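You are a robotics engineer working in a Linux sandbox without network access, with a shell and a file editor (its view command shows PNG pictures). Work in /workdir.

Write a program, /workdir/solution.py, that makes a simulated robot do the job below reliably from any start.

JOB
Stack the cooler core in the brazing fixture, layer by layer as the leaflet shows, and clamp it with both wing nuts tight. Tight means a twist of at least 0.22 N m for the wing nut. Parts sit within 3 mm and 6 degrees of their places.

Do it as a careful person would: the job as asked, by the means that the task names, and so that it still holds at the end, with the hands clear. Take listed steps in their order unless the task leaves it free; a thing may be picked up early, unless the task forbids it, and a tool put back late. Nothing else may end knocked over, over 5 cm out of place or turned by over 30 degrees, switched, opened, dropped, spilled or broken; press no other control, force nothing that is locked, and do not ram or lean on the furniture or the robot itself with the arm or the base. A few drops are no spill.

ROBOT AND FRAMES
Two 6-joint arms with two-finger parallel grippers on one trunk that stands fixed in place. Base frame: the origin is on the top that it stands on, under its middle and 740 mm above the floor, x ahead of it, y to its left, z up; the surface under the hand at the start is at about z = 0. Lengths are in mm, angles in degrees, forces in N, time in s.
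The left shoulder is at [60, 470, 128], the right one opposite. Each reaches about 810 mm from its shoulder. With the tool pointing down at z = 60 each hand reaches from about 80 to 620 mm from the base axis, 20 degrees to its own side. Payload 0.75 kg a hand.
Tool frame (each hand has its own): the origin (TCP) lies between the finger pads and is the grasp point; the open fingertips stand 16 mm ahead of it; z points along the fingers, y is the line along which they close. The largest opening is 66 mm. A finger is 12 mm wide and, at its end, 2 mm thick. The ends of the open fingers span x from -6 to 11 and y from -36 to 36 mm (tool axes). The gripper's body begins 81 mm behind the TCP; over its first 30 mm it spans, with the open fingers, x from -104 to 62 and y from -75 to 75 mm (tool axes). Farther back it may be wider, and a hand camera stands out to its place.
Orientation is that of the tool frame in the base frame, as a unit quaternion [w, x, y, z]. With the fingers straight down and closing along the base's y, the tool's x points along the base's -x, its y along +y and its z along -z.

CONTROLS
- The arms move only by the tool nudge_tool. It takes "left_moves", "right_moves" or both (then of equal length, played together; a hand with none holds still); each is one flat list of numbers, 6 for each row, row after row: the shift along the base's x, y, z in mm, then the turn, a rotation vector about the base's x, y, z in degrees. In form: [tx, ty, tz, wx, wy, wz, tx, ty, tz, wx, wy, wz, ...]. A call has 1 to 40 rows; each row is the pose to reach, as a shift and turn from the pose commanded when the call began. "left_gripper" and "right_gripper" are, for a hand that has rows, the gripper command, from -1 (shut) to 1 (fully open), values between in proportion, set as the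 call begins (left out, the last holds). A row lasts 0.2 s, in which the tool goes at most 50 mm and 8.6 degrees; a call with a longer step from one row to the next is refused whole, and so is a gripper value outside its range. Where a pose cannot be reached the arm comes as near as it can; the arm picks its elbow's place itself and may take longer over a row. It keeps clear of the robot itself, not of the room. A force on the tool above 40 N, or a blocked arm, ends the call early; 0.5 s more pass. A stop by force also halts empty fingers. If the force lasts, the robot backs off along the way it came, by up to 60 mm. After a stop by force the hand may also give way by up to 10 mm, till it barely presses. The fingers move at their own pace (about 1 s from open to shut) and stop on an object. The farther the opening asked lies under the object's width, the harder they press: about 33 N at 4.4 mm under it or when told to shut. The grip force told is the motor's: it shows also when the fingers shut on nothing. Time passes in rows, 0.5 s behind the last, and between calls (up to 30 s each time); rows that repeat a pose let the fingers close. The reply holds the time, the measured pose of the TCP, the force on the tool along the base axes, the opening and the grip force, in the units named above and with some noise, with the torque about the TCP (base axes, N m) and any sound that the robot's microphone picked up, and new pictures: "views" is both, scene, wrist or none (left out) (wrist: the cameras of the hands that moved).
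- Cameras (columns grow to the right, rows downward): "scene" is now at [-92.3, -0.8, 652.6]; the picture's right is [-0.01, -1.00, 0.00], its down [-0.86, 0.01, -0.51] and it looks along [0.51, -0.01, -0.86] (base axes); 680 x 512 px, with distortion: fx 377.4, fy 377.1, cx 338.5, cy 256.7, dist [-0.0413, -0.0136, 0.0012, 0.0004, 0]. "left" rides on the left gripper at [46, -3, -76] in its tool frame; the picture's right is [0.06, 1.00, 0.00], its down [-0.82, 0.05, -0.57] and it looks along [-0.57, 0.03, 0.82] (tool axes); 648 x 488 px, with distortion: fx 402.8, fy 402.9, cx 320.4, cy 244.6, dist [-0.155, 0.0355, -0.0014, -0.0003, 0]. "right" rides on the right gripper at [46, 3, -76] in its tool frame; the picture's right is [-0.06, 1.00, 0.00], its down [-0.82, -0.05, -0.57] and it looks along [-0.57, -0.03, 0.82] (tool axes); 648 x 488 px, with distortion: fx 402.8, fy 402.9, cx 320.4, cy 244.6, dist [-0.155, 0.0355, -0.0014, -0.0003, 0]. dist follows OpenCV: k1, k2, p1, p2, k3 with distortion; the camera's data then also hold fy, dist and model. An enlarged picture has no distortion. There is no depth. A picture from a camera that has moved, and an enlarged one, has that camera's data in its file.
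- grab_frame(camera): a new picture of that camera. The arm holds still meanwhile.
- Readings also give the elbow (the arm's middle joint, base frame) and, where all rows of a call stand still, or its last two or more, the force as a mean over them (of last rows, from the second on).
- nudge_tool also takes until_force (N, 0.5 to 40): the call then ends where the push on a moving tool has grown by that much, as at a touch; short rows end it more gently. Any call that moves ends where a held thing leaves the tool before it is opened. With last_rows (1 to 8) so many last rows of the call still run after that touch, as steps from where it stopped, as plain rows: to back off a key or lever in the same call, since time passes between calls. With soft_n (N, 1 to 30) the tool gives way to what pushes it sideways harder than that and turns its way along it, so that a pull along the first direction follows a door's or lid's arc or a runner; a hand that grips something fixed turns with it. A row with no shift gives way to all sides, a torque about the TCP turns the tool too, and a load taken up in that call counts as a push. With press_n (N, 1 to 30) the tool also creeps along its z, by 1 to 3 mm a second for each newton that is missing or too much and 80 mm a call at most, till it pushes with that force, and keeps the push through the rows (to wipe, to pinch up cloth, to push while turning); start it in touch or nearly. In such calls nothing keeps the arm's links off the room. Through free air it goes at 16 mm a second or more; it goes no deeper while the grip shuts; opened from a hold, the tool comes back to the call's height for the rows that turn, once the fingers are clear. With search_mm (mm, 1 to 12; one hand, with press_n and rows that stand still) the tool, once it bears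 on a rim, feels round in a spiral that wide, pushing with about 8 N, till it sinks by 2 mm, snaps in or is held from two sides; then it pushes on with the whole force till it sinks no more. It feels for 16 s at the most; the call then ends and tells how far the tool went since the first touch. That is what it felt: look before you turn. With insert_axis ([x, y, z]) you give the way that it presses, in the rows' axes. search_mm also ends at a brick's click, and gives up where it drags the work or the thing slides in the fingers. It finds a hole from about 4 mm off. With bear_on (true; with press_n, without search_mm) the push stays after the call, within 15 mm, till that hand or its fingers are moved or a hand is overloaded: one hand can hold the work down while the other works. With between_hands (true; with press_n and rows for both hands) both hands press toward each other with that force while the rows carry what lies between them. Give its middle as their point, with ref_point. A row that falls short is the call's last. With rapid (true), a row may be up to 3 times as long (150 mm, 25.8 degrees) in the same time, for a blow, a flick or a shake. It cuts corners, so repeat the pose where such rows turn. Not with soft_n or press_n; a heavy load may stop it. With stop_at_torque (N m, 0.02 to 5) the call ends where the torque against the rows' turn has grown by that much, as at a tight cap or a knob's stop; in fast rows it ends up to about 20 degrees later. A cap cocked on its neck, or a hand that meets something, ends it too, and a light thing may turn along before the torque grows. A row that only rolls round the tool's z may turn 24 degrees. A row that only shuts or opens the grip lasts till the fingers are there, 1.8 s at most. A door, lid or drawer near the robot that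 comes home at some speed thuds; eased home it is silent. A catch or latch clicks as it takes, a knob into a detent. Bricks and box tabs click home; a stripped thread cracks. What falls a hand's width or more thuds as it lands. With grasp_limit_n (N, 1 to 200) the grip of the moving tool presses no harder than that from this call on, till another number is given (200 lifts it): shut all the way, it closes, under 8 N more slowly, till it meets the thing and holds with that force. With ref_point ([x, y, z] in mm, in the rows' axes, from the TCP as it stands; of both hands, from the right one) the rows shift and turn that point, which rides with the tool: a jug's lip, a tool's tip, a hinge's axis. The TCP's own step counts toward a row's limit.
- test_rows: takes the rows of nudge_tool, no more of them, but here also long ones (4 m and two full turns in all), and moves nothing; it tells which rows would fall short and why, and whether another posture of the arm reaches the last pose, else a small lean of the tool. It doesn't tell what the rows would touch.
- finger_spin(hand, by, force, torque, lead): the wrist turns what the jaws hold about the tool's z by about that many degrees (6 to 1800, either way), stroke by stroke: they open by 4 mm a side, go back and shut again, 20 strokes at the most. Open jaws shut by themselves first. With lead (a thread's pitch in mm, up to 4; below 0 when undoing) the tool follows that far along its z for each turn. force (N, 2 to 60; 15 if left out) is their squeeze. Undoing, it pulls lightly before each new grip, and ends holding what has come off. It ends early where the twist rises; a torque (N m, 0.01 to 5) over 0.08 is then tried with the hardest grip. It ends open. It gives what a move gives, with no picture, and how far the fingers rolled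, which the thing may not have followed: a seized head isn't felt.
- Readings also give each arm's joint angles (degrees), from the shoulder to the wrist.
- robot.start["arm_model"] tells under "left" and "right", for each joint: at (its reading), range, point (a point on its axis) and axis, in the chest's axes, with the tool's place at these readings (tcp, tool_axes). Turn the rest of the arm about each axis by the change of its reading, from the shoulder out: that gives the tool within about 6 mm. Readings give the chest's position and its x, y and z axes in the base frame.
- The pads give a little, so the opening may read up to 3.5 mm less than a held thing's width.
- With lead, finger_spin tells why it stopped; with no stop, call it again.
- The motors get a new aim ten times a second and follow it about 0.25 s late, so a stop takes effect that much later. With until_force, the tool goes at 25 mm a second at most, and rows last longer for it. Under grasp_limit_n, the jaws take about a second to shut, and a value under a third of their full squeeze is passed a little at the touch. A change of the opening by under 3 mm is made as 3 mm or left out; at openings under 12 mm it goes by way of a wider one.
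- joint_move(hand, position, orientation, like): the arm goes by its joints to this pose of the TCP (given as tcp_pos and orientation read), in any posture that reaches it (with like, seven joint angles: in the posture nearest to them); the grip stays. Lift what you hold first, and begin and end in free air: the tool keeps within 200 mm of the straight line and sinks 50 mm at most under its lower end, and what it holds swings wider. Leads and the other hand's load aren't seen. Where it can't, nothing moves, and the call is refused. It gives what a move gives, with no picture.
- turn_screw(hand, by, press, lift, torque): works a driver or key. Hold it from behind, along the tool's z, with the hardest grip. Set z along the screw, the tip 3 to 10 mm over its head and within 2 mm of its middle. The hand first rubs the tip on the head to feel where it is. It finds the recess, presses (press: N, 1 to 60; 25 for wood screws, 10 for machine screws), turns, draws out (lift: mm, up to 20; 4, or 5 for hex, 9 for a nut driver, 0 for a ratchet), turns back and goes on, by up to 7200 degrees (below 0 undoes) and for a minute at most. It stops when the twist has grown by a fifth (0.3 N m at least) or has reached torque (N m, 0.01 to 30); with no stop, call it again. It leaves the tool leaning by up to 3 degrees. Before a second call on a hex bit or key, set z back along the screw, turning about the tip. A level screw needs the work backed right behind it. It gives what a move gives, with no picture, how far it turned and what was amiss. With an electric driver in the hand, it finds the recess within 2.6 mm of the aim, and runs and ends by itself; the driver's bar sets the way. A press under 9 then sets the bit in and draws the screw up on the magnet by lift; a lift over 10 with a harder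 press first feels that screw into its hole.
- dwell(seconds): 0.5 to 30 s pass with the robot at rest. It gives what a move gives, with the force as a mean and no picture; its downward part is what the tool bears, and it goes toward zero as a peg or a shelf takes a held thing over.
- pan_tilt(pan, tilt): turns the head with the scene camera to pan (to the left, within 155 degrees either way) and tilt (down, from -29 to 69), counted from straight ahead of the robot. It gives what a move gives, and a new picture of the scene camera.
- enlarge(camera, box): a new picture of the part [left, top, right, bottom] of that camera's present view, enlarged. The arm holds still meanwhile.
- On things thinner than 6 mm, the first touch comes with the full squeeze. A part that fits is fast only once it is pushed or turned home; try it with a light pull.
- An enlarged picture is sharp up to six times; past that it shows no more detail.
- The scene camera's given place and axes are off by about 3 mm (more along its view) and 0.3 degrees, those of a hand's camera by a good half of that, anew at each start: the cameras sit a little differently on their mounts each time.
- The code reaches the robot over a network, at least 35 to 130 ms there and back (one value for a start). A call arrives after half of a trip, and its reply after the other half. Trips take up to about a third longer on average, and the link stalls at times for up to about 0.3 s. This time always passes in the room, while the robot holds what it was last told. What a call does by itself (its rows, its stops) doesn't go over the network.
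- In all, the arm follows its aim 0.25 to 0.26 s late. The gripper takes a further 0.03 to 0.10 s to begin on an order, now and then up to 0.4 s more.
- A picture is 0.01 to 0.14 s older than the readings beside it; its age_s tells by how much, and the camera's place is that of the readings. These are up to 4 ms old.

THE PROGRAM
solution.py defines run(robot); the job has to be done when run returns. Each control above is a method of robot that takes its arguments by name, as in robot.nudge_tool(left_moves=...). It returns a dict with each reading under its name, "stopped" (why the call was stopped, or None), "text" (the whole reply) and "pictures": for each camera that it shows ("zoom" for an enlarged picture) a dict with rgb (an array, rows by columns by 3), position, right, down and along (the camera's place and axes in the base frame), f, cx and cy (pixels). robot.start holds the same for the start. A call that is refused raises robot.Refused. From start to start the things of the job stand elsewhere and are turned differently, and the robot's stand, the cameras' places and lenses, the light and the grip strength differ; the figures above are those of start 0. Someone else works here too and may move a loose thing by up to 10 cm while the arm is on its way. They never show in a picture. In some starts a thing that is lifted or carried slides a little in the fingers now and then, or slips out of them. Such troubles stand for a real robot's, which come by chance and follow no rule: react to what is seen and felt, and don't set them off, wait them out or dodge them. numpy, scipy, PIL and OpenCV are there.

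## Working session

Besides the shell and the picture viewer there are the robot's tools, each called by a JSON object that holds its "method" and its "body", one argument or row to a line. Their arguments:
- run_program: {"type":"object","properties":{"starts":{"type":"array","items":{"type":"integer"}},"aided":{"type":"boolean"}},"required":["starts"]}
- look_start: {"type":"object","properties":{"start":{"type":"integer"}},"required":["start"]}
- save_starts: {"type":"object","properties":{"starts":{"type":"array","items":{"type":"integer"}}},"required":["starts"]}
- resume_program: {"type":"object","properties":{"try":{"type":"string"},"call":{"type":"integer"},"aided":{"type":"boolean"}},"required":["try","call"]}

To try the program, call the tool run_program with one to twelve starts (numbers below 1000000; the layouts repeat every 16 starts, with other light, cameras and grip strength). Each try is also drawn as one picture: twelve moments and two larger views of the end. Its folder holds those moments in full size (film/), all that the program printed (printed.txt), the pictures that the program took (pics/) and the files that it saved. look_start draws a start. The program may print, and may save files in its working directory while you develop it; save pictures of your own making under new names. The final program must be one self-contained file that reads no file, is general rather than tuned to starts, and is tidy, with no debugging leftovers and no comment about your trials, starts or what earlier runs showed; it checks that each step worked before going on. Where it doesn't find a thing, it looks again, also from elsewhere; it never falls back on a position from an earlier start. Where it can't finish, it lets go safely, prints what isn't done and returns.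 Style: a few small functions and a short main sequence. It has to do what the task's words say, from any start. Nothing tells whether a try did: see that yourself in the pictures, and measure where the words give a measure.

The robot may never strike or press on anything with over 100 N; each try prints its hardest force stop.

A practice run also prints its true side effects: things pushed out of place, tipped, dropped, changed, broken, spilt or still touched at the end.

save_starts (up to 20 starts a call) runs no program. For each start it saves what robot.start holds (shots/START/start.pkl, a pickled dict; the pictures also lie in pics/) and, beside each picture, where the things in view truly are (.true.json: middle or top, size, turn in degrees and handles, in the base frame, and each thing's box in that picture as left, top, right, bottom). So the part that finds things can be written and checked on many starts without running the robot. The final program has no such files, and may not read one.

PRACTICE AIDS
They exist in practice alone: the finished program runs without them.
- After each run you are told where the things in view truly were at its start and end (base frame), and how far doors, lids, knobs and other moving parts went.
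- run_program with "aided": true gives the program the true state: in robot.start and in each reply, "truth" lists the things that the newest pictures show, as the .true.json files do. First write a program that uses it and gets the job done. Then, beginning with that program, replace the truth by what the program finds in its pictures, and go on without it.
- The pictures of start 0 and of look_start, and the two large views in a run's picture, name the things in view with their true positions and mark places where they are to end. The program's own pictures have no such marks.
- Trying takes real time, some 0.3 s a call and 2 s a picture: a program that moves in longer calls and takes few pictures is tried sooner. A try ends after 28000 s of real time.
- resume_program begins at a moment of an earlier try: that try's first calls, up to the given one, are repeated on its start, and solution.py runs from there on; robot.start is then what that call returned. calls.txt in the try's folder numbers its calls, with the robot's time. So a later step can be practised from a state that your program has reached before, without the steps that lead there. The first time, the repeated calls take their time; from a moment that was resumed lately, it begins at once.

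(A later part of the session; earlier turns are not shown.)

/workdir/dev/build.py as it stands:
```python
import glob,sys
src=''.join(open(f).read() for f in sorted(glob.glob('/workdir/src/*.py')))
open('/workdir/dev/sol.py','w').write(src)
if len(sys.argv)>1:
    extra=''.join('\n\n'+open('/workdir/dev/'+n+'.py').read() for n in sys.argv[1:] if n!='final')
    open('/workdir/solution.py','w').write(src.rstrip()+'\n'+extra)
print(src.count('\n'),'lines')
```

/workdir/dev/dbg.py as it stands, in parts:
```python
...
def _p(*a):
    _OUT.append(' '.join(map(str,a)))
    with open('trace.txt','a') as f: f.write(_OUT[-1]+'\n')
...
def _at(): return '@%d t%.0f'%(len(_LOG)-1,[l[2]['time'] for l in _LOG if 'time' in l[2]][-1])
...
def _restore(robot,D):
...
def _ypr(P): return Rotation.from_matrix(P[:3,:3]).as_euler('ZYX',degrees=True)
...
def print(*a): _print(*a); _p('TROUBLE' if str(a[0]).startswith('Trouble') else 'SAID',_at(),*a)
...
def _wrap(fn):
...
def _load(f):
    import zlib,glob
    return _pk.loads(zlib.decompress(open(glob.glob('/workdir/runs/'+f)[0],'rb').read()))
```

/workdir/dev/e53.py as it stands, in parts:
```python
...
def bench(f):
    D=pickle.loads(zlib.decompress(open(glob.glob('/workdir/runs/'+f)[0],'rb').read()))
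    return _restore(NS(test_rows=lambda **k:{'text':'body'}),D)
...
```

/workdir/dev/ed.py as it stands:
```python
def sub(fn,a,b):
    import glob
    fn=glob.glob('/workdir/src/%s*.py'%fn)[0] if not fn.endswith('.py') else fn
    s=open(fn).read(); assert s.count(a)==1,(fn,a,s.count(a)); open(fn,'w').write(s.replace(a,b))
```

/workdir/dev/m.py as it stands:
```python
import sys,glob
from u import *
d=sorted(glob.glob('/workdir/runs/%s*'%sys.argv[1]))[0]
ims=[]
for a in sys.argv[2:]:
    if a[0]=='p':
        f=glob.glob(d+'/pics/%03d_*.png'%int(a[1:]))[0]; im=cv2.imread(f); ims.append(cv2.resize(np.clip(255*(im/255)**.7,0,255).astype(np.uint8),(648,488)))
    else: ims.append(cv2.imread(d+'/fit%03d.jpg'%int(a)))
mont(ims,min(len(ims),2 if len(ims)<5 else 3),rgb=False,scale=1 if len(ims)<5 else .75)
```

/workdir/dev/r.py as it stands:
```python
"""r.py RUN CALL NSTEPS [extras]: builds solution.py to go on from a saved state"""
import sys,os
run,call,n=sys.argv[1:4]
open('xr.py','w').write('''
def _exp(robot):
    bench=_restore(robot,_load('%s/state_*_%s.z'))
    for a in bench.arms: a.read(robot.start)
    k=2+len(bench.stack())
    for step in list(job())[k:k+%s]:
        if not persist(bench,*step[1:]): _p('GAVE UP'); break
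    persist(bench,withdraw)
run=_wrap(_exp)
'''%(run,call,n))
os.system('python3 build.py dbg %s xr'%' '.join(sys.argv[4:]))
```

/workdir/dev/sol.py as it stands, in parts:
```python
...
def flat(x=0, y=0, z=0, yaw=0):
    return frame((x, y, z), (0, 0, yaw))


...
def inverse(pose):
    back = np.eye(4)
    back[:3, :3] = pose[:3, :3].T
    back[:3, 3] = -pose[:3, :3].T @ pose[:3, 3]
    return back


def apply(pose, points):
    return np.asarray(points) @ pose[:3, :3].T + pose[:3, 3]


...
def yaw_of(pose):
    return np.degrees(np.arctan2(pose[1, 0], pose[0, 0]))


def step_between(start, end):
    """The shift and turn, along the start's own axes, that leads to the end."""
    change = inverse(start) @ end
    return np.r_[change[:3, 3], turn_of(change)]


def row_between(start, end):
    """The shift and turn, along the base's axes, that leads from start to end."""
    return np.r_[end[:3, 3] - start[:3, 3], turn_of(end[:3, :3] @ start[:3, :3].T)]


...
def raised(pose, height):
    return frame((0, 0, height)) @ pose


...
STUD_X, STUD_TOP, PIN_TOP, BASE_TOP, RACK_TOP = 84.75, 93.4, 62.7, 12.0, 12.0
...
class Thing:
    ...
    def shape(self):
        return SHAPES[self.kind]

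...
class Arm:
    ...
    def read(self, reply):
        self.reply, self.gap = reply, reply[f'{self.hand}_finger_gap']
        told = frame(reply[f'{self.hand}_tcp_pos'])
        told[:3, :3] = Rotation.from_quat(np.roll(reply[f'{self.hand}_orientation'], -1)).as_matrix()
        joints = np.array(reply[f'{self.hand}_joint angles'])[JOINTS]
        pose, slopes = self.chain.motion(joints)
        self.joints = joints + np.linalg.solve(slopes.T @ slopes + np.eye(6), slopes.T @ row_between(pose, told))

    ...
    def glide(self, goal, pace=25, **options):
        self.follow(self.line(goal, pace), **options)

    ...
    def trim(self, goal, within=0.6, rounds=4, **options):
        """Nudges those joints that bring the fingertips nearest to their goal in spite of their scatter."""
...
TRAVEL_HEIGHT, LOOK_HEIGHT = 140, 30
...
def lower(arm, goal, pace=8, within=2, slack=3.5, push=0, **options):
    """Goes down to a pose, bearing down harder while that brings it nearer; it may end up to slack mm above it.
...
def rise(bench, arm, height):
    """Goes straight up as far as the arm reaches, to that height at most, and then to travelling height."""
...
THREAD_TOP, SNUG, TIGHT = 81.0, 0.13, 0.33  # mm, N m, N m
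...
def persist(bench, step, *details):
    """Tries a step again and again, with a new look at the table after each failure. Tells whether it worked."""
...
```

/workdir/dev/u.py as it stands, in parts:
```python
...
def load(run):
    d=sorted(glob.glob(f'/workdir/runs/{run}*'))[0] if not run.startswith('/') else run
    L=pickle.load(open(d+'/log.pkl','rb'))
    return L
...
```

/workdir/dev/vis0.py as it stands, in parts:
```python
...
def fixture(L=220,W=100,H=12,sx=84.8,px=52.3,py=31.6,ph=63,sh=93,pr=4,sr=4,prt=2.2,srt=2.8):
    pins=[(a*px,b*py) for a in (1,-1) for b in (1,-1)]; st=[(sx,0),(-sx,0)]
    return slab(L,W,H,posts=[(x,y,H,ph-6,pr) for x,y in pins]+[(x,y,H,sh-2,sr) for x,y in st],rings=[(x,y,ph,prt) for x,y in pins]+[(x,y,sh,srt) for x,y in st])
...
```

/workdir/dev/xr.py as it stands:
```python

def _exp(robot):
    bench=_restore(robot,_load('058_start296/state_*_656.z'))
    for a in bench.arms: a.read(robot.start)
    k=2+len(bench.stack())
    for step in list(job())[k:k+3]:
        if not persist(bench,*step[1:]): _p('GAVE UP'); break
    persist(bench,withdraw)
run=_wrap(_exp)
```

```bash
cd /workdir/runs; cut -c1-170 059_start296/trace.txt; cd ../dev; python3 m.py 059_start296 2 3 4 5 2>&1 | tail -1
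```

```text
== pressure bar @0 t1295
 take left pressure bar [262.3  18.8  78.3] yaw 91 hold [0.  0.  1.9] lean 5 cost 0.2  to [262.6  18.3  69. ] @0 t1295
  fit 1 @3 take_bearings q 0.80/316 s 0.80 x [-0.1 -0.2 -0.2  0.   0.  -0. ]
  lower z110 [ 0.5 -0.2  0.1 -0.3 -0.2  0.2] @4
  fit 2 @5 look_at/hand pressure bar q 0.98/140 s 0.92 x [ 0.  -0.6 -1.6 -0.  -0.9 -0. ]
  top 86.7
  lower z79 [ 0.1  0.5 -0.5  0.  -0.1 -0. ] @7
  trim z79 [ 0.1  0.5 -0.5  0.  -0.1 -0. ] @7
 took gap 27.7 force 23.7 @8 t1313
  @10 nudge_tool stopped: stopped in row 5 (left hand): the held thing left the tool; the commanded pose is now the measured one stopped in row 5 (left hand): the held th
TROUBLE @10 t1319 Trouble: the pressure bar slipped out of the left hand.
  FIXTURE MOVED [-1.6 -0.7  0.   0.  -0.   0.2]
  hunt pressure bar [269.5  19.5  70. ] ypr [97.2  0.   0. ] @17 t1332
  hunt pressure bar [250.7  17.9  74.2] ypr [-89.4 -10.1 -58.4] @24 t1352
  fit 3 @24 track_down q 0.75/413 s 0.35 x [-0.8  0.5 -0.1  1.3 -0.1  0.2]
  tracked pressure bar [250.8  18.7  73.6] ypr [-89.3 -10.  -57.1] @24 t1352
survey @35 t1376 missing []
== pressure bar @35 t1376
 take left pressure bar [246.6  18.1  70.9] yaw -89 hold [20.   0.   6.9] lean 32 cost 29.4  to [160.   0.   0.] @38 t1395
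  fit 4 @41 take_bearings q 0.79/292 s 0.75 x [-0.3  0.5  0.3 -0.1  0.  -0. ]
  lower z108 [ 2.4  0.1  0.4 -0.2 -0.6  0.3] @42
  fit 5 @43 look_at/hand pressure bar q 0.58/208 s 0.11 x [ 0.   1.9  5.1  0.4  0.1 -0.2]
TROUBLE @43 t1411 Trouble: the pressure bar is not where it was.
  hunt pressure bar [269.3  21.3  70. ] ypr [97.1  0.   0. ] @50 t1423
  hunt pressure bar [260.8  21.5  83.5] ypr [90.7 10.4 -1.1] @57 t1443
  fit 6 @57 track_down q 0.98/464 s 0.98 x [-0.2 -0.1 -0.   0.6 -0.3 -0. ]
  tracked pressure bar [260.9  21.3  83.6] ypr [90.7 10.1 -0.5] @57 t1443
survey @68 t1467 missing []
== pressure bar @68 t1467
 take left pressure bar [260.9  20.4  78.6] yaw -89 hold [0.  0.  2.4] lean 10 cost 1.0  to [261.8  19.9  69. ] @68 t1467
  fit 7 @71 take_bearings q 0.84/313 s 0.82 x [ 0.3  0.3  0.3 -0.   0.  -0. ]
  lower z111 [ 0.8 -0.5 -0.9 -0.2 -0.1  0. ] @72
  fit 8 @73 look_at/hand pressure bar q 0.99/143 s 0.97 x [-0.3  0.4 -1.2 -0.2 -0.3  0. ]
  top 87.4
  lower z80 [ 0.4 -0.4  0.2 -0.  -0.1 -0.2] @75
  trim z80 [ 0.4 -0.4  0.  -0.  -0.1 -0.2] @75
 took gap 27.7 force 24.4 @76 t1488
  @78 nudge_tool stopped: stopped in row 5 (left hand): the held thing left the tool; the commanded pose is now the measured one stopped in row 5 (left hand): the held th
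TROUBLE @78 t1494 Trouble: the pressure bar slipped out of the left hand.
  FIXTURE MOVED [-1.3 -0.4  0.   0.  -0.   0.1]
  hunt pressure bar [268.1  20.8  70.1] ypr [-83.6   0.    0. ] @85 t1507
  hunt pressure bar [259.9  22.7  83.3] ypr [89.8 10.8 -1.5] @92 t1527
  fit 9 @92 track_down q 0.99/453 s 0.99 x [-0.1  0.2  0.4  0.  -0.7  0.2]
  tracked pressure bar [259.7  22.6  83.7] ypr [90.1 10.1 -1.4] @92 t1527
survey @103 t1551 missing []
== pressure bar @103 t1551
 take left pressure bar [259.8  21.8  78.8] yaw 90 hold [0.  0.  2.8] lean 15 cost 2.2  to [261.4  21.2  69. ] @103 t1551
  fit 10 @106 take_bearings q 0.89/320 s 0.89 x [-0.1 -0.1 -0.2  0.  -0.  -0. ]
  lower z112 [ 1.1 -0.1 -0.6 -0.1 -0.1  0.3] @107
  fit 11 @108 look_at/hand pressure bar q 0.99/141 s 0.98 x [-0.2 -0.6 -1.5 -0.  -1.3  0.1]
  top 87.3
  lower z80 [-1.   0.2 -0.  -0.1  0.1 -0.1] @110
  trim z80 [-0.9  0.2  0.1 -0.1  0.1 -0.1] @111
 took gap 27.7 force 23.8 @112 t1573
  @114 nudge_tool stopped: stopped in row 5 (left hand): the held thing left the tool; the commanded pose is now the measured one stopped in row 5 (left hand): the held t
TROUBLE @114 t1579 Trouble: the pressure bar slipped out of the left hand.
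GAVE UP
```

View /workdir/runs/059_start296/film.png

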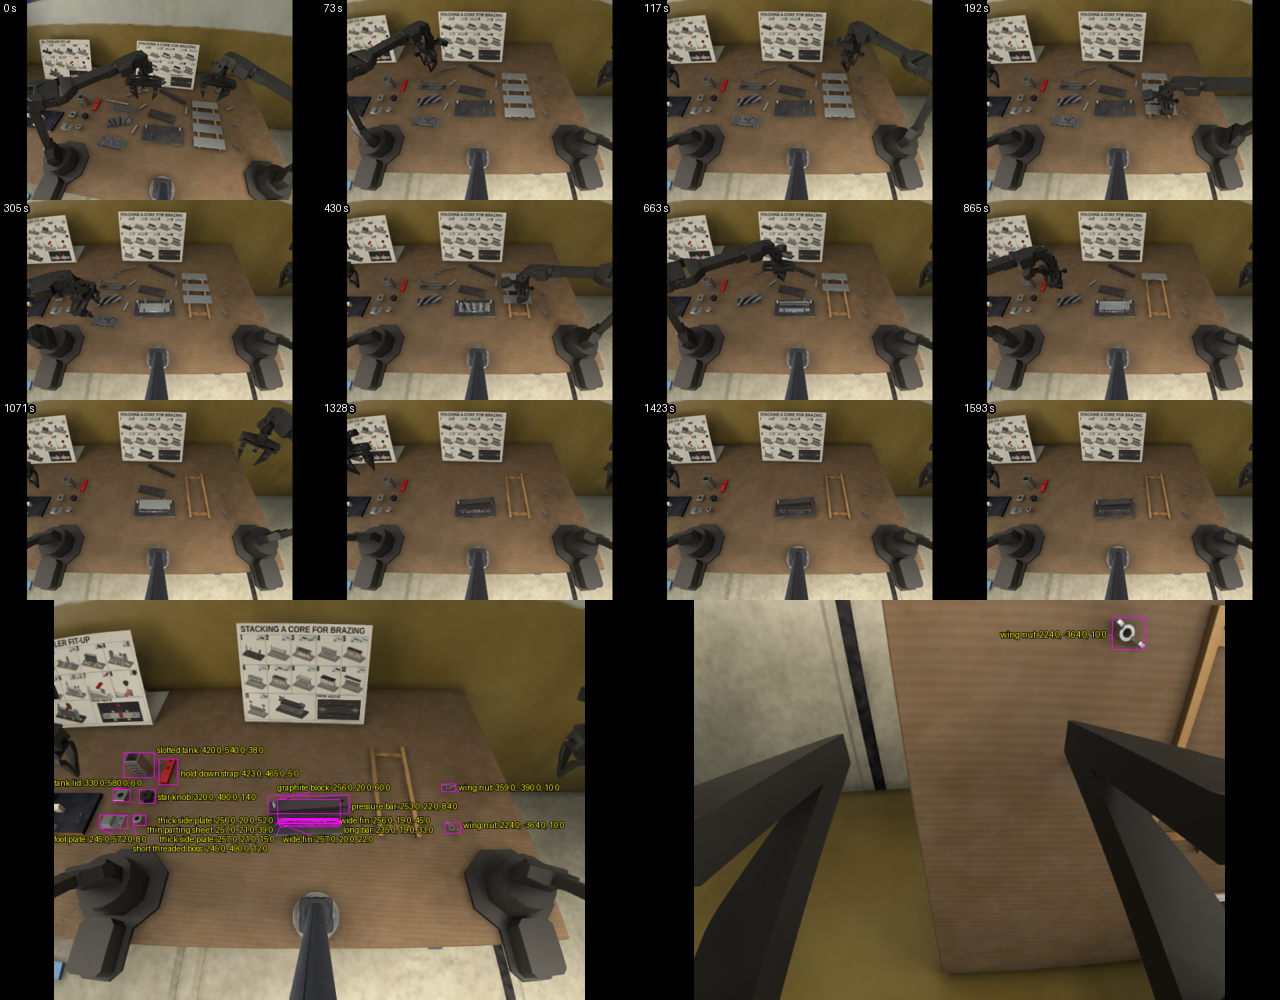

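```bash
cd /workdir/dev; python3 - <<'E'
import pickle
L=pickle.load(open('/workdir/runs/059_start296/log.pkl','rb'))
import numpy as np
np.set_printoptions(precision=1,suppress=True,linewidth=200)
for i in [7,8,9,10,75,76,77,78,111,112,113,114]:
    n,k,r,_=L[i]; h='left'
    if h+'_tcp_pos' in r: print(i,n,np.array(k.get(h+'_moves',[0]*6))[-6:],r[h+'_tcp_pos'],r[h+'_wrist_force'],r[h+'_torque'],r[h+'_finger_gap'])
for l in L:
    for u in l[2].get('truth',[]):
        if 'pressure' in u['name']: last=u
print(last)
E
python3 m.py 059_start296 6 8
```

```text
7 nudge_tool [  0.1   0.1 -18.3   0.2   0.   -0.1] [258.1, 21.6, 92.8] [-0.2, 1.5, -2.3] [-0.07, -0.11, -0.01] 41.4
8 nudge_tool [0. 0. 0. 0. 0. 0.] [257.8, 21.5, 92.9] [-1.2, 1.1, 0.2] [-0.12, -0.09, 0.04] 27.7
9 nudge_tool [ 0.7 -4.7 26.4  7.4 -0.4  0.2] [257.8, 20.4, 97.9] [-0.9, 3.6, -18.2] [-0.12, -0.17, -0.03] 27.7
10 nudge_tool [-0.5  2.3 13.6  1.1  0.6 -0.1] [258.7, 17.3, 132.9] [2.4, -5.2, 2.2] [0.14, 0.02, 0.0] 0.0
75 nudge_tool [ -0.   -1.2 -18.2  -0.   -0.   -0. ] [256.7, 16.9, 96.1] [0.6, -1.0, -0.3] [0.1, 0.03, -0.02] 42.2
76 nudge_tool [0. 0. 0. 0. 0. 0.] [256.6, 16.8, 96.2] [0.4, 0.6, 0.2] [0.04, -0.12, 0.04] 27.7
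77 nudge_tool [ 1.3 -7.1 28.8  8.6 -0.3  0.2] [256.3, 14.9, 100.6] [0.0, 0.0, -17.9] [0.18, 0.0, -0.02] 27.7
78 nudge_tool [-1.   2.4 12.5  1.1  0.5 -0.1] [257.9, 11.7, 136.1] [0.7, -0.8, 0.3] [0.19, 0.06, -0.01] 0.0
111 nudge_tool [-0.1  0.   0.1 -0.2 -0.2  0. ] [254.1, 27.0, 92.9] [1.2, -1.8, -0.9] [-0.05, 0.03, 0.06] 42.2
112 nudge_tool [0. 0. 0. 0. 0. 0.] [254.5, 26.8, 93.0] [2.9, -5.0, 0.0] [0.17, -0.05, -0.01] 27.7
113 nudge_tool [ 1.4 -6.7 28.   6.9  0.9  0. ] [253.6, 26.0, 98.9] [-3.0, 4.8, -21.4] [-0.04, -0.22, -0.18] 27.7
114 nudge_tool [-1.9  2.5 13.2  0.9  0.2 -0.7] [254.6, 24.0, 132.2] [-1.5, 4.1, -2.3] [-0.18, -0.05, 0.02] 0.0
{'name': 'pressure bar', 'centre': [253.0, 22.0, 84.0], 'size': [200.0, 28.0, 10.0], 'yaw': -91.0, 'tilt': 10, 'foot_top_z': [61.0, 107.0]}
```

View /workdir/v.png

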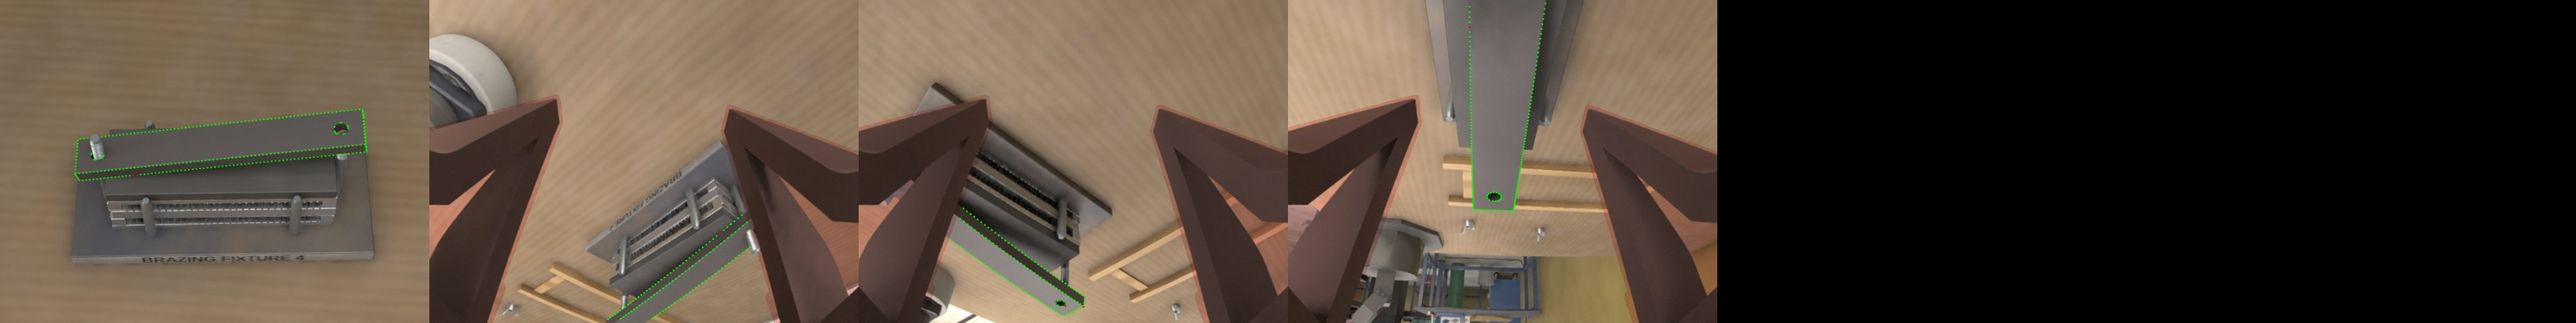

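```bash
cd /workdir/runs; for r in 048_start261 052_start271 058_start295; do echo "## $r"; grep -B6 -A5 "TROUBLE.*pressure bar slipped" $r/trace.txt | cut -c1-130; done; grep -l "TROUBLE.*pressure bar slipped" */trace.txt; grep -h "tracked pressure" */trace.txt | cut -c1-90 | sort | uniq | head -40
```

```text
## 048_start261
  fit 131 @751 look_at/hand pressure bar q 0.91/150 s 0.93 x [ 0.9 -0.  -0.5  0.  -0.  -0. ]
  top 9.5
  lower z1 [-0.   0.1 -0.5 -0.1  0.1  0.3] @753
  trim z1 [-0.   0.1 -0.5 -0.1  0.1  0.3] @753
 took gap 27.9 force 20.8 @754 t1345
  @755 nudge_tool stopped: stopped in row 6 (right hand): the held thing left the tool; the commanded pose is now the measured one
TROUBLE @755 t1347 Trouble: the pressure bar slipped out of the right hand.
  hunt pressure bar [428.2 -95.3   5. ] ypr [83.7  0.   0. ] @763 t1360
  hunt pressure bar [423.7 -95.    5. ] ypr [85.  0.  0.] @770 t1380
  fit 132 @770 track_down q 0.99/388 s 0.98 x [-0.2 -0.1 -0.4 -0.  -0.  -0.1]
  tracked pressure bar [423.8 -95.2   4.7] ypr [84.9 -0.  -0. ] @770 t1380
survey @781 t1405 missing []
## 052_start271
  fit 139 @730 look_at/hand pressure bar q 0.97/228 s 0.95 x [ 0.7 -0.7  0.1 -0.1 -0.1 -0.2]
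  top 10.1
  lower z5 [-0.2 -1.1  0.3 -0.1 -0.1 -0. ] @732
  trim z5 [-0.4  0.   0.5  0.1 -0.1 -0. ] @733
 took gap 27.9 force 24.5 @736 t1404
  @737 nudge_tool stopped: stopped in row 5 (left hand): the held thing left the tool; the commanded pose is now the measured one 
TROUBLE @737 t1406 Trouble: the pressure bar slipped out of the left hand.
  hunt pressure bar [465.7 243.1   5. ] ypr [-98.   0.   0.] @745 t1419
  hunt pressure bar [461.4 240.8   4.9] ypr [-99.2   0.    0. ] @752 t1438
  fit 140 @752 track_down q 0.99/382 s 0.98 x [-0.1 -0.1 -0.4  0.   0.  -0.1]
  tracked pressure bar [461.2 240.9   4.5] ypr [-99.3   0.    0. ] @752 t1438
survey @763 t1463 missing []
## 058_start295
  fit 122 @625 look_at/hand pressure bar q 1.00/148 s 0.96 x [ 0.5 -0.7 -0.7 -0.  -0.   0. ]
  top 9.3
  lower z3 [-0.4  0.8  0.5  0.2  0.2 -0.1] @627
  trim z3 [-0.4  0.8 -0.   0.2  0.2 -0.1] @627
 took gap 27.8 force 33.2 @628 t1250
  @632 nudge_tool stopped: stopped in row 8 (left hand): the held thing left the tool; the commanded pose is now the measured one 
TROUBLE @632 t1258 Trouble: the pressure bar slipped out of the left hand.
  hunt pressure bar [350.5  56.    5. ] ypr [88.9  0.   0. ] @639 t1269
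  hunt pressure bar [350.3  55.4   4.9] ypr [-91.1   0.    0. ] @646 t1290
  fit 123 @646 track_down q 1.00/381 s 1.00 x [-0.2 -0.2 -0.4  0.  -0.  -0.1]
  tracked pressure bar [350.1  55.6   4.6] ypr [-91.2  -0.    0. ] @646 t1290
survey @657 t1315 missing []
045_start240/trace.txt
048_start261/trace.txt
052_start271/trace.txt
058_start295/trace.txt
058_start296/trace.txt
059_start296/trace.txt
  tracked pressure bar [250.8  18.7  73.6] ypr [-89.3 -10.  -57.1] @24 t1352
  tracked pressure bar [259.7  22.6  83.7] ypr [90.1 10.1 -1.4] @92 t1527
  tracked pressure bar [260.9  21.3  83.6] ypr [90.7 10.1 -0.5] @57 t1443
  tracked pressure bar [262.2  19.6  83.2] ypr [90.8  9.9 -0.2] @645 t1268
  tracked pressure bar [262.3  71.5  74.9] ypr [-89.9  -3.7   0.4] @1535 t1806
  tracked pressure bar [263.2  71.6  71.7] ypr [-88.5  -1.4   0.6] @1607 t1945
  tracked pressure bar [264.8  71.4  70.6] ypr [-88.4  -1.1   0.5] @1504 t1738
  tracked pressure bar [269.9  19.9  70. ] ypr [97. -0. -0.] @679 t1352
  tracked pressure bar [350.1  55.6   4.6] ypr [-91.2  -0.    0. ] @646 t1290
  tracked pressure bar [371.3 172.1   4.9] ypr [-80.5  -0.    0. ] @767 t1457
  tracked pressure bar [423.8 -95.2   4.7] ypr [84.9 -0.  -0. ] @770 t1380
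  tracked pressure bar [461.2 240.9   4.5] ypr [-99.3   0.    0. ] @752 t1438
```

```bash
cd /workdir/dev; cat > p28.py <<'E'
from ed import sub
sub('70','''    """Lifts the held thing; out of the fixture straight past the studs, and level, as the bar wedges on them."""
    pose, height = arm.pose @ arm.grip, arm.pose[2, 3] + LOOK_HEIGHT
    if np.linalg.norm(row_between(pose, bench.fixture.pose)[:2]) < STUD_X:
        height = max(height, STUD_TOP + 25)
        if arm.held.kind == 'pressure bar':
            higher_hole = pose[2, 3] + STUD_X * abs(pose[2, 0])
            arm.glide(flat(*pose[:2, 3], higher_hole + 2, yaw_of(pose)) @ inverse(arm.grip), 2, push=0)
    rise(bench, arm, height)
''','''    """Lifts the held thing; one that lay in the fixture goes straight up past the studs."""
    inside = np.linalg.norm(row_between(arm.pose @ arm.grip, bench.fixture.pose)[:2]) < STUD_X
    rise(bench, arm, max(arm.pose[2, 3] + LOOK_HEIGHT, inside * (STUD_TOP + 25)))
''')
E
python3 p28.py
cat > xt.py <<'E'
# threading practice: the first line-ups are put off on purpose
_OFF=[(0,2.4,0),(2.4,0,0),(0,0.9,0.7),None, (2.2,0,0),(0,2.2,0),(0,-3.2,0),None,(-2.6,0,0),(0,-2.2,0),(1.7,1.7,0),None]
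_lu=line_up
def line_up(bench,arm,pose):
    _lu(bench,arm,pose)
    o=_OFF.pop(0) if _OFF else None
    _p(' OFFSET',o,_at())
    if o: arm.trim(pose@flat(o[0],o[1],0,o[2])@inverse(arm.grip),0.4)
_cg=check_grip
def check_grip(arm):
    r=_cg(arm)
    if _sys._getframe(1).f_code.co_name=='thread_on':
        t=arm.held; u=t.shape.points[t.shape.points[:,2]==0]; F=_B[0].fixture.pose
        _p(' THREAD top %.1f'%(apply(t.pose,u)[:,2].max()-STUD_TOP),(inverse(F)@t.pose)[:3,3],_ypr(inverse(F)@t.pose),arm.reply[arm.hand+'_wrist_force'])
        for l in _LOG[::-1]:
            if 'truth' in l[2]:
                for u in l[2]['truth']:
                    if u['name']==t.kind and np.linalg.norm(np.array(u['centre'])-t.pose[:3,3])<40: _p('  truth',u['centre'],'tilt',u['tilt'],u['foot_top_z'])
                break
    return r
E
python3 r.py 058_start296 584 3 x9 xt
```

```text
1987 lines
```

{"method": "resume_program", "body": {
  "try": "058_start296",
  "call": 584,
  "aided": true
}}

```text
start 296: the program ran to its end; ended at 1468 s after 183 calls; force stops 0; side effects: none; picture: runs/060_start296/film.png
truly, at the start (base frame, mm): thick side plate middle [487.0, -229.0, 15.0], turned -92.0 degrees; short bar middle [482.0, -388.0, 5.0], turned -148.0 degrees; short bar middle [434.0, -110.0, 5.0], turned 81.0 degrees; wide fin middle [315.0, 281.0, 5.0], turned -73.0 degrees; thin parting sheet middle [402.0, -226.0, 13.0], turned -92.0 degrees; long bar middle [556.0, 219.0, 5.0], turned 117.0 degrees; long bar middle [457.0, 337.0, 5.0], turned 82.0 degrees; narrow fin middle [407.0, 281.0, 5.0], turned -91.0 degrees; thin parting sheet middle [317.0, -224.0, 13.0], turned -92.0 degrees; short bar middle [441.0, 161.0, 5.0], turned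 -134.0 degrees; short bar middle [272.0, 179.0, 5.0], turned -108.0 degrees; wide fin middle [184.0, 280.0, 5.0], turned 83.0 degrees; thick side plate middle [232.0, -221.0, 15.0], turned -92.0 degrees; graphite block middle [380.0, 39.0, 5.0], turned -104.0 degrees; pressure bar middle [549.0, -18.0, 5.0], turned -122.0 degrees; wing nut middle [224.0, -364.0, 10.0], turned -129.0 degrees
truly, at the end (base frame, mm): thick side plate middle [260.0, 19.0, 52.0], turned 90.0 degrees; wide fin middle [259.0, 19.0, 45.0], turned 90.0 degrees; thin parting sheet middle [261.0, 20.0, 39.0], turned 90.0 degrees; long bar middle [238.0, 19.0, 33.0], turned -90.0 degrees; thin parting sheet middle [260.0, 21.0, 28.0], turned 90.0 degrees; short bar middle [261.0, 96.0, 45.0], turned 90.0 degrees; short bar middle [260.0, 95.0, 22.0], turned -90.0 degrees; wide fin middle [260.0, 19.0, 22.0], turned -90.0 degrees; thick side plate middle [260.0, 21.0, 14.0], turned 90.0 degrees; graphite block middle [259.0, 20.0, 59.0], turned 90.0 degrees; pressure bar middle [261.0, 20.0, 69.0], turned -90.0 degrees; wing nut middle [260.0, 105.0, 92.0], turned 89.0 degrees; wing nut middle [260.0, -65.0, 92.0], turned -90.0 degrees; short threaded boss middle [245.0, 490.0, 12.0], turned 0.0 degrees; star knob middle [320.0, 490.0, 14.0], turned 0.0 degrees; foot plate middle [245.0, 572.0, 8.0], turned -90.0 degrees
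calls 184 real 286 s
```

```bash
cd /workdir/runs; grep -E "OFFSET|THREAD|truth|TROUBLE|==|FIXTURE|nut (True|False)" -B1 060_start296/trace.txt | grep -v "^--" | cut -c1-150
```

```text
== pressure bar @0 t1146
  trim z99 [-1.1 -1.3 -2.3 -0.1  0.7 -0.1] @40
 OFFSET (0, 2.4, 0) @40 t1221
  fit 10 @45 check_grip/hand pressure bar q 0.97/167 s 0.96 x [ 0.1 -0.5 -1.7  0.  -1.9  0.2]
 THREAD top 0.2 [-1.7  3.  91.7] [ 0.1 -1.   0.5] [1.2, -0.4, -2.7]
  truth [263.0, 21.0, 99.0] tilt 0 [94.0, 104.0]
  trim z98 [-0.2  0.1  1.2  0.8  0.3 -0.1] @62
 OFFSET (2.4, 0, 0) @62 t1251
  fit 16 @68 check_grip/hand pressure bar q 0.93/167 s 0.90 x [-0.3 -0.2 -1.   0.  -0.5 -0.1]
 THREAD top -8.2 [-0.4  0.8 84.4] [-0.1 -0.4  0.2] [1.6, 4.8, -3.1]
  truth [261.0, 20.0, 91.0] tilt 0 [86.0, 96.0]
  fit 17 @84 stack_part/head pressure bar q 1.00/282 s 1.00 x [ 0.2  0.1 -0.6 -0.6  0.1 -0. ]
  nut False z 78.0
== nut @87 t1290
  trim z102 [-0.2  0.2  0.8  0.1 -0.2 -0.2] @105
 OFFSET (0, 0.9, 0.7) @105 t1321
  fit 23 @110 check_grip/hand wing nut q 0.93/107 s 0.87 x [-0.4 -0.1  0.1  0.  -0.1  0. ]
 THREAD top -7.6 [84.4 -0.  85.7] [90.1 -0.1 -0. ] [2.3, 6.3, 0.7]
  truth [260.0, -64.0, 96.0] tilt 0 [86.0, 106.0]
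  fit 25 @122 locate_nut/head wing nut q 0.61/111 s 0.56 x [  0.4  -0.4   3.1   0.    0.  -13.9]
  nut True z 81.1
  nut False z 78.0
== nut @125 t1348
  trim z103 [ 0.5  0.2 -0.4 -0.1  0.  -0.1] @169
 OFFSET None @169 t1446
  fit 33 @171 check_grip/hand wing nut q 0.94/101 s 0.87 x [-0.9 -0.4  0.3  0.2  3.4  0.3]
 THREAD top -6.5 [-83.8   0.1  86.3] [90.3  3.3  0.1] [1.1, 0.3, -0.3]
  truth [260.0, 104.0, 96.0] tilt 4 [86.0, 107.0]
  fit 35 @183 locate_nut/head wing nut q 0.95/102 s 0.92 x [ 0.6  0.1  3.8  0.   0.  -0.8]
  nut True z 81.8
```

```bash
cd /workdir/dev; sed -n '/== nut @125/,/OFFSET/p' ../runs/060_start296/trace.txt | cut -c1-150; sed -i 's/^_OFF=.*/_OFF=[(0,2.4,0),(0,-3.2,0),(3,0,0),None,(-2.6,0,0),(0,-2.2,0),(2,2,0),None]/' xt.py; cat > xr.py <<'E'
def _exp(robot):
    bench=_restore(robot,_load('060_start296/state_nut_87.z'))
    for a in bench.arms: a.read(robot.start)
    for x in (STUD_X,-STUD_X):
        if not persist(bench,put_nut_on,x): _p('GAVE UP'); break
    persist(bench,withdraw)
run=_wrap(_exp)
E
python3 build.py dbg x9 xt xr; head -3 ../runs/060_start296/calls.txt; wc -l ../runs/060_start296/calls.txt; grep -n "1290\." ../runs/060_start296/calls.txt
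```

```text
== nut @125 t1348
 take right wing nut [ 227.6 -360.6    0. ] yaw 140 hold [0. 0. 4.] lean 0 cost 4.0  to [160.   0.   0.] @125 t1348
  fit 26 @128 take_bearings q 0.93/72 s 0.89 x [ 0.3  0.3  0.1 -0.1  0.   0. ]
  lower z34 [ 1.2 -0.   1.4  0.  -0.1  0.2] @129
  fit 27 @130 look_at/hand wing nut q 0.96/110 s 0.94 x [-1.2 -0.6  0.2  0.   0.   1.4]
  top 20.3
  lower z4 [ 1.3  0.2 -0.1 -0.  -0.1 -0.1] @132
  trim z4 [-0.7 -0.7  0.1 -0.4  0.3 -0.1] @133
 took gap 39.1 force 10.9 @134 t1371
  lower z34 [-0.1  0.2 -1.2 -0.1  0.  -0.2] @140
  lower z4 [ 0.3  1.7 -0.   0.2 -0.1 -0.2] @141
 take left wing nut [160.3   2.    0. ] yaw -0 hold [0. 0. 4.] lean 0 cost 0.0  to [263.1 108.7  93.4] @146 t1399
  fit 28 @152 take_bearings q 0.89/831 s 0.82 x [ 0.1  0.3 -0.2  0.   0.  -0. ]
  lower z34 [ 0.2 -0.3  0.3  0.   0.  -0.1] @153
  fit 29 @154 look_at/hand wing nut q 0.92/105 s 0.91 x [ 0.8 -0.5  0.1  0.  -0.  -0. ]
  top 20.2
  lower z4 [-0.3 -1.2  0.2 -0.1  0.  -0.2] @156
  trim z4 [-0.3 -0.9  0.2 -0.1  0.  -0.2] @157
 took gap 38.8 force 11.7 @158 t1428
  fit 30 @163 check_grip/hand wing nut q 0.95/100 s 0.91 x [ 0.3  0.  -0.4  0.2  0.2  0.2]
  trim z103 [-0.2  0.5 -0.8  0.1  0.1 -0.2] @166
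  fit 31 @167 check_grip/hand wing nut q 0.97/100 s 0.96 x [ 0.1  0.  -0.2  0.1  0.1  0.1]
  fit 32 @167 check_aim/hand fixture q 0.95/49 s 0.92 x [ 0.5 -0.  -0.1  0.   0.   0. ]
  trim z103 [ 0.5  0.2 -0.4 -0.1  0.  -0.1] @169
 OFFSET None @169 t1446
1987 lines
1 4.6 s nudge_tool
2 6.9 s nudge_tool
3 7.7 s joint_move
767 ../runs/060_start296/calls.txt
668:668 1290.0 s enlarge
669:669 1290.6 s grab_frame
670:670 1290.8 s enlarge
```

```bash
cd /workdir/dev; sed -n 668,673p ../runs/060_start296/calls.txt
```

```text
668 1290.0 s enlarge
669 1290.6 s grab_frame
670 1290.8 s enlarge
671 1291.2 s enlarge
672 1292.4 s test_rows
673 1292.6 s test_rows
```

{"method": "resume_program", "body": {
  "try": "060_start296",
  "call": 671,
  "aided": true
}}

```text
start 296: the program ran to its end; ended at 1466 s after 97 calls; force stops 0; side effects: none; picture: runs/061_start296/film.png
truly, at the start (base frame, mm): thick side plate middle [487.0, -229.0, 15.0], turned -92.0 degrees; short bar middle [482.0, -388.0, 5.0], turned -148.0 degrees; short bar middle [434.0, -110.0, 5.0], turned 81.0 degrees; wide fin middle [315.0, 281.0, 5.0], turned -73.0 degrees; thin parting sheet middle [402.0, -226.0, 13.0], turned -92.0 degrees; long bar middle [556.0, 219.0, 5.0], turned 117.0 degrees; long bar middle [457.0, 337.0, 5.0], turned 82.0 degrees; narrow fin middle [407.0, 281.0, 5.0], turned -91.0 degrees; thin parting sheet middle [317.0, -224.0, 13.0], turned -92.0 degrees; short bar middle [441.0, 161.0, 5.0], turned -134.0 degrees; short bar middle [272.0, 179.0, 5.0], turned -108.0 degrees; wide fin middle [184.0, 280.0, 5.0], turned 83.0 degrees; thick side plate middle [232.0, -221.0, 15.0], turned -92.0 degrees; graphite block middle [380.0, 39.0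, 5.0], turned -104.0 degrees; pressure bar middle [549.0, -18.0, 5.0], turned -122.0 degrees; wing nut middle [224.0, -364.0, 10.0], turned -129.0 degrees
truly, at the end (base frame, mm): thick side plate middle [259.0, 20.0, 52.0], turned 90.0 degrees; wide fin middle [259.0, 19.0, 45.0], turned 90.0 degrees; thin parting sheet middle [260.0, 21.0, 39.0], turned 90.0 degrees; long bar middle [238.0, 19.0, 33.0], turned -90.0 degrees; thin parting sheet middle [260.0, 21.0, 28.0], turned 90.0 degrees; short bar middle [260.0, 96.0, 45.0], turned 90.0 degrees; short bar middle [260.0, 95.0, 22.0], turned -90.0 degrees; wide fin middle [260.0, 19.0, 22.0], turned -90.0 degrees; thick side plate middle [260.0, 21.0, 14.0], turned 90.0 degrees; graphite block middle [259.0, 20.0, 59.0], turned 90.0 degrees; pressure bar middle [260.0, 20.0, 69.0], turned -90.0 degrees; wing nut middle [260.0, 105.0, 92.0], turned 91.0 degrees; wing nut middle [260.0, -65.0, 92.0], turned -90.0 degrees; short threaded boss middle [245.0, 490.0, 12.0], turned 0.0 degrees; star knob middle [320.0, 490.0, 14.0], turned 0.0 degrees; foot plate middle [245.0, 572.0, 8.0], turned -90.0 degrees
calls 98 real 144 s
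```

```bash
cd /workdir/runs; grep -E "OFFSET|THREAD|truth|TROUBLE|==|FIXTURE|nut (True|False)" -B1 061_start296/trace.txt | grep -v "^--" | cut -c1-150
```

```text
  nut False z 78.0
== nut @3 t1291
  trim z102 [0.1 0.5 0.6 0.2 0.  0.3] @20
 OFFSET (0, 2.4, 0) @20 t1320
  fit 6 @25 check_grip/hand wing nut q 0.77/108 s 0.73 x [-0.3 -1.5  1.4 -2.9  2.2  0.8]
 THREAD top -6.3 [85.1  0.3 86.6] [90.9  2.1 -2.8] [4.1, 7.2, 0.2]
  truth [261.0, -64.0, 98.0] tilt 8 [85.0, 111.0]
  fit 9 @37 locate_nut/head wing nut q 0.62/111 s 0.57 x [  0.3  -0.4   3.1   0.    0.  -11.6]
  nut True z 81.1
  nut False z 78.0
== nut @40 t1347
  trim z101 [-0.   0.3  0.1  0.4  0.2  0.3] @79
 OFFSET (0, -3.2, 0) @79 t1437
  fit 17 @85 check_grip/hand wing nut q 0.98/101 s 0.94 x [ 0.2  0.8  1.1  3.4 -0.1 -0.4]
 THREAD top -5.8 [-85.2  -0.2  87.1] [89.7 -0.1  3.1] [0.2, -1.6, -2.2]
  truth [260.0, 105.0, 97.0] tilt 3 [86.0, 108.0]
  fit 18 @97 locate_nut/head wing nut q 0.94/107 s 0.93 x [ 0.5  0.2  3.8 -0.   0.   0.2]
  nut True z 81.7
```

```bash
cd /workdir/dev; cat > e68.py <<'E'
from d import *
import pickle
ims=[]
for run,c in (('057_start286',723),('058_start293',930),('058_start295',766)):
    L=pickle.load(open('/workdir/runs/%s/log.pkl'%run,'rb'))
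    k=[i for i in range(c+1) if L[i][0]=='enlarge'][-1]; a=cv2.imdecode(L[k][2]['pictures']['zoom']['rgb'],1)
    k=[i for i in range(c+1) if L[i][0]=='grab_frame' and L[i][1]['camera']=='right'][-1]; b=cv2.imdecode(L[k][2]['pictures']['right']['rgb'],1)
    ims.append(np.vstack([cv2.resize(a[100:400,140:540],(520,390)),cv2.resize(b[60:330,140:500],(520,390))]))
cv2.imwrite('/workdir/v.png',np.clip(255*(np.hstack(ims)/255)**.7,0,255).astype(np.uint8)[:,:,::-1])
E
python3 e68.py
```

```text
(no output)
```

View /workdir/v.png

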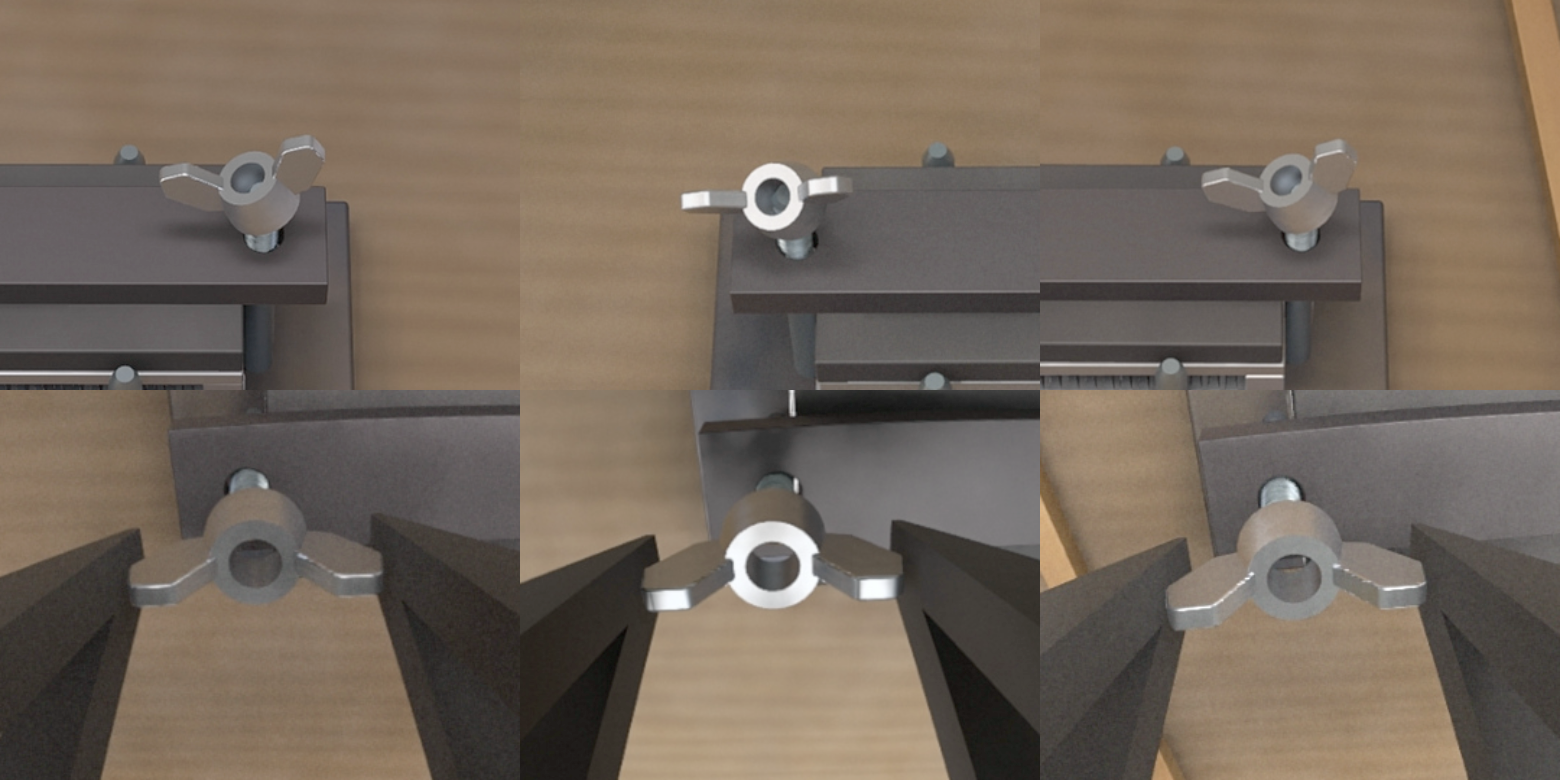

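```bash
cd /workdir/dev; cat > p29.py <<'E'
from ed import sub
sub('70','''        aside = np.linalg.norm(row_between(pose, thing.pose)[:2])
        if apply(thing.pose, underside)[:, 2].max() < STUD_TOP - 2.5 and aside < 2.5:
            return
''','''        straight = (np.abs(step_between(pose, thing.pose)[[0, 1, 3, 4]]) < (2.2, 2.2, 5, 5)).all()
        if straight and apply(thing.pose, underside)[:, 2].max() < STUD_TOP - 2.5:
            return
''')
sub('80','''    lower(arm, raised(tip, THREAD_TOP - STUD_TOP) @ inverse(arm.grip), 3, 4)
''','''    seat = raised(tip, THREAD_TOP + 1 - STUD_TOP) @ inverse(arm.grip)
    lower(arm, seat, 3, 4)
    arm.trim(seat, 1.5, 2, push=0)
''')
E
python3 p29.py; python3 build.py dbg x0
```

```text
1989 lines
```

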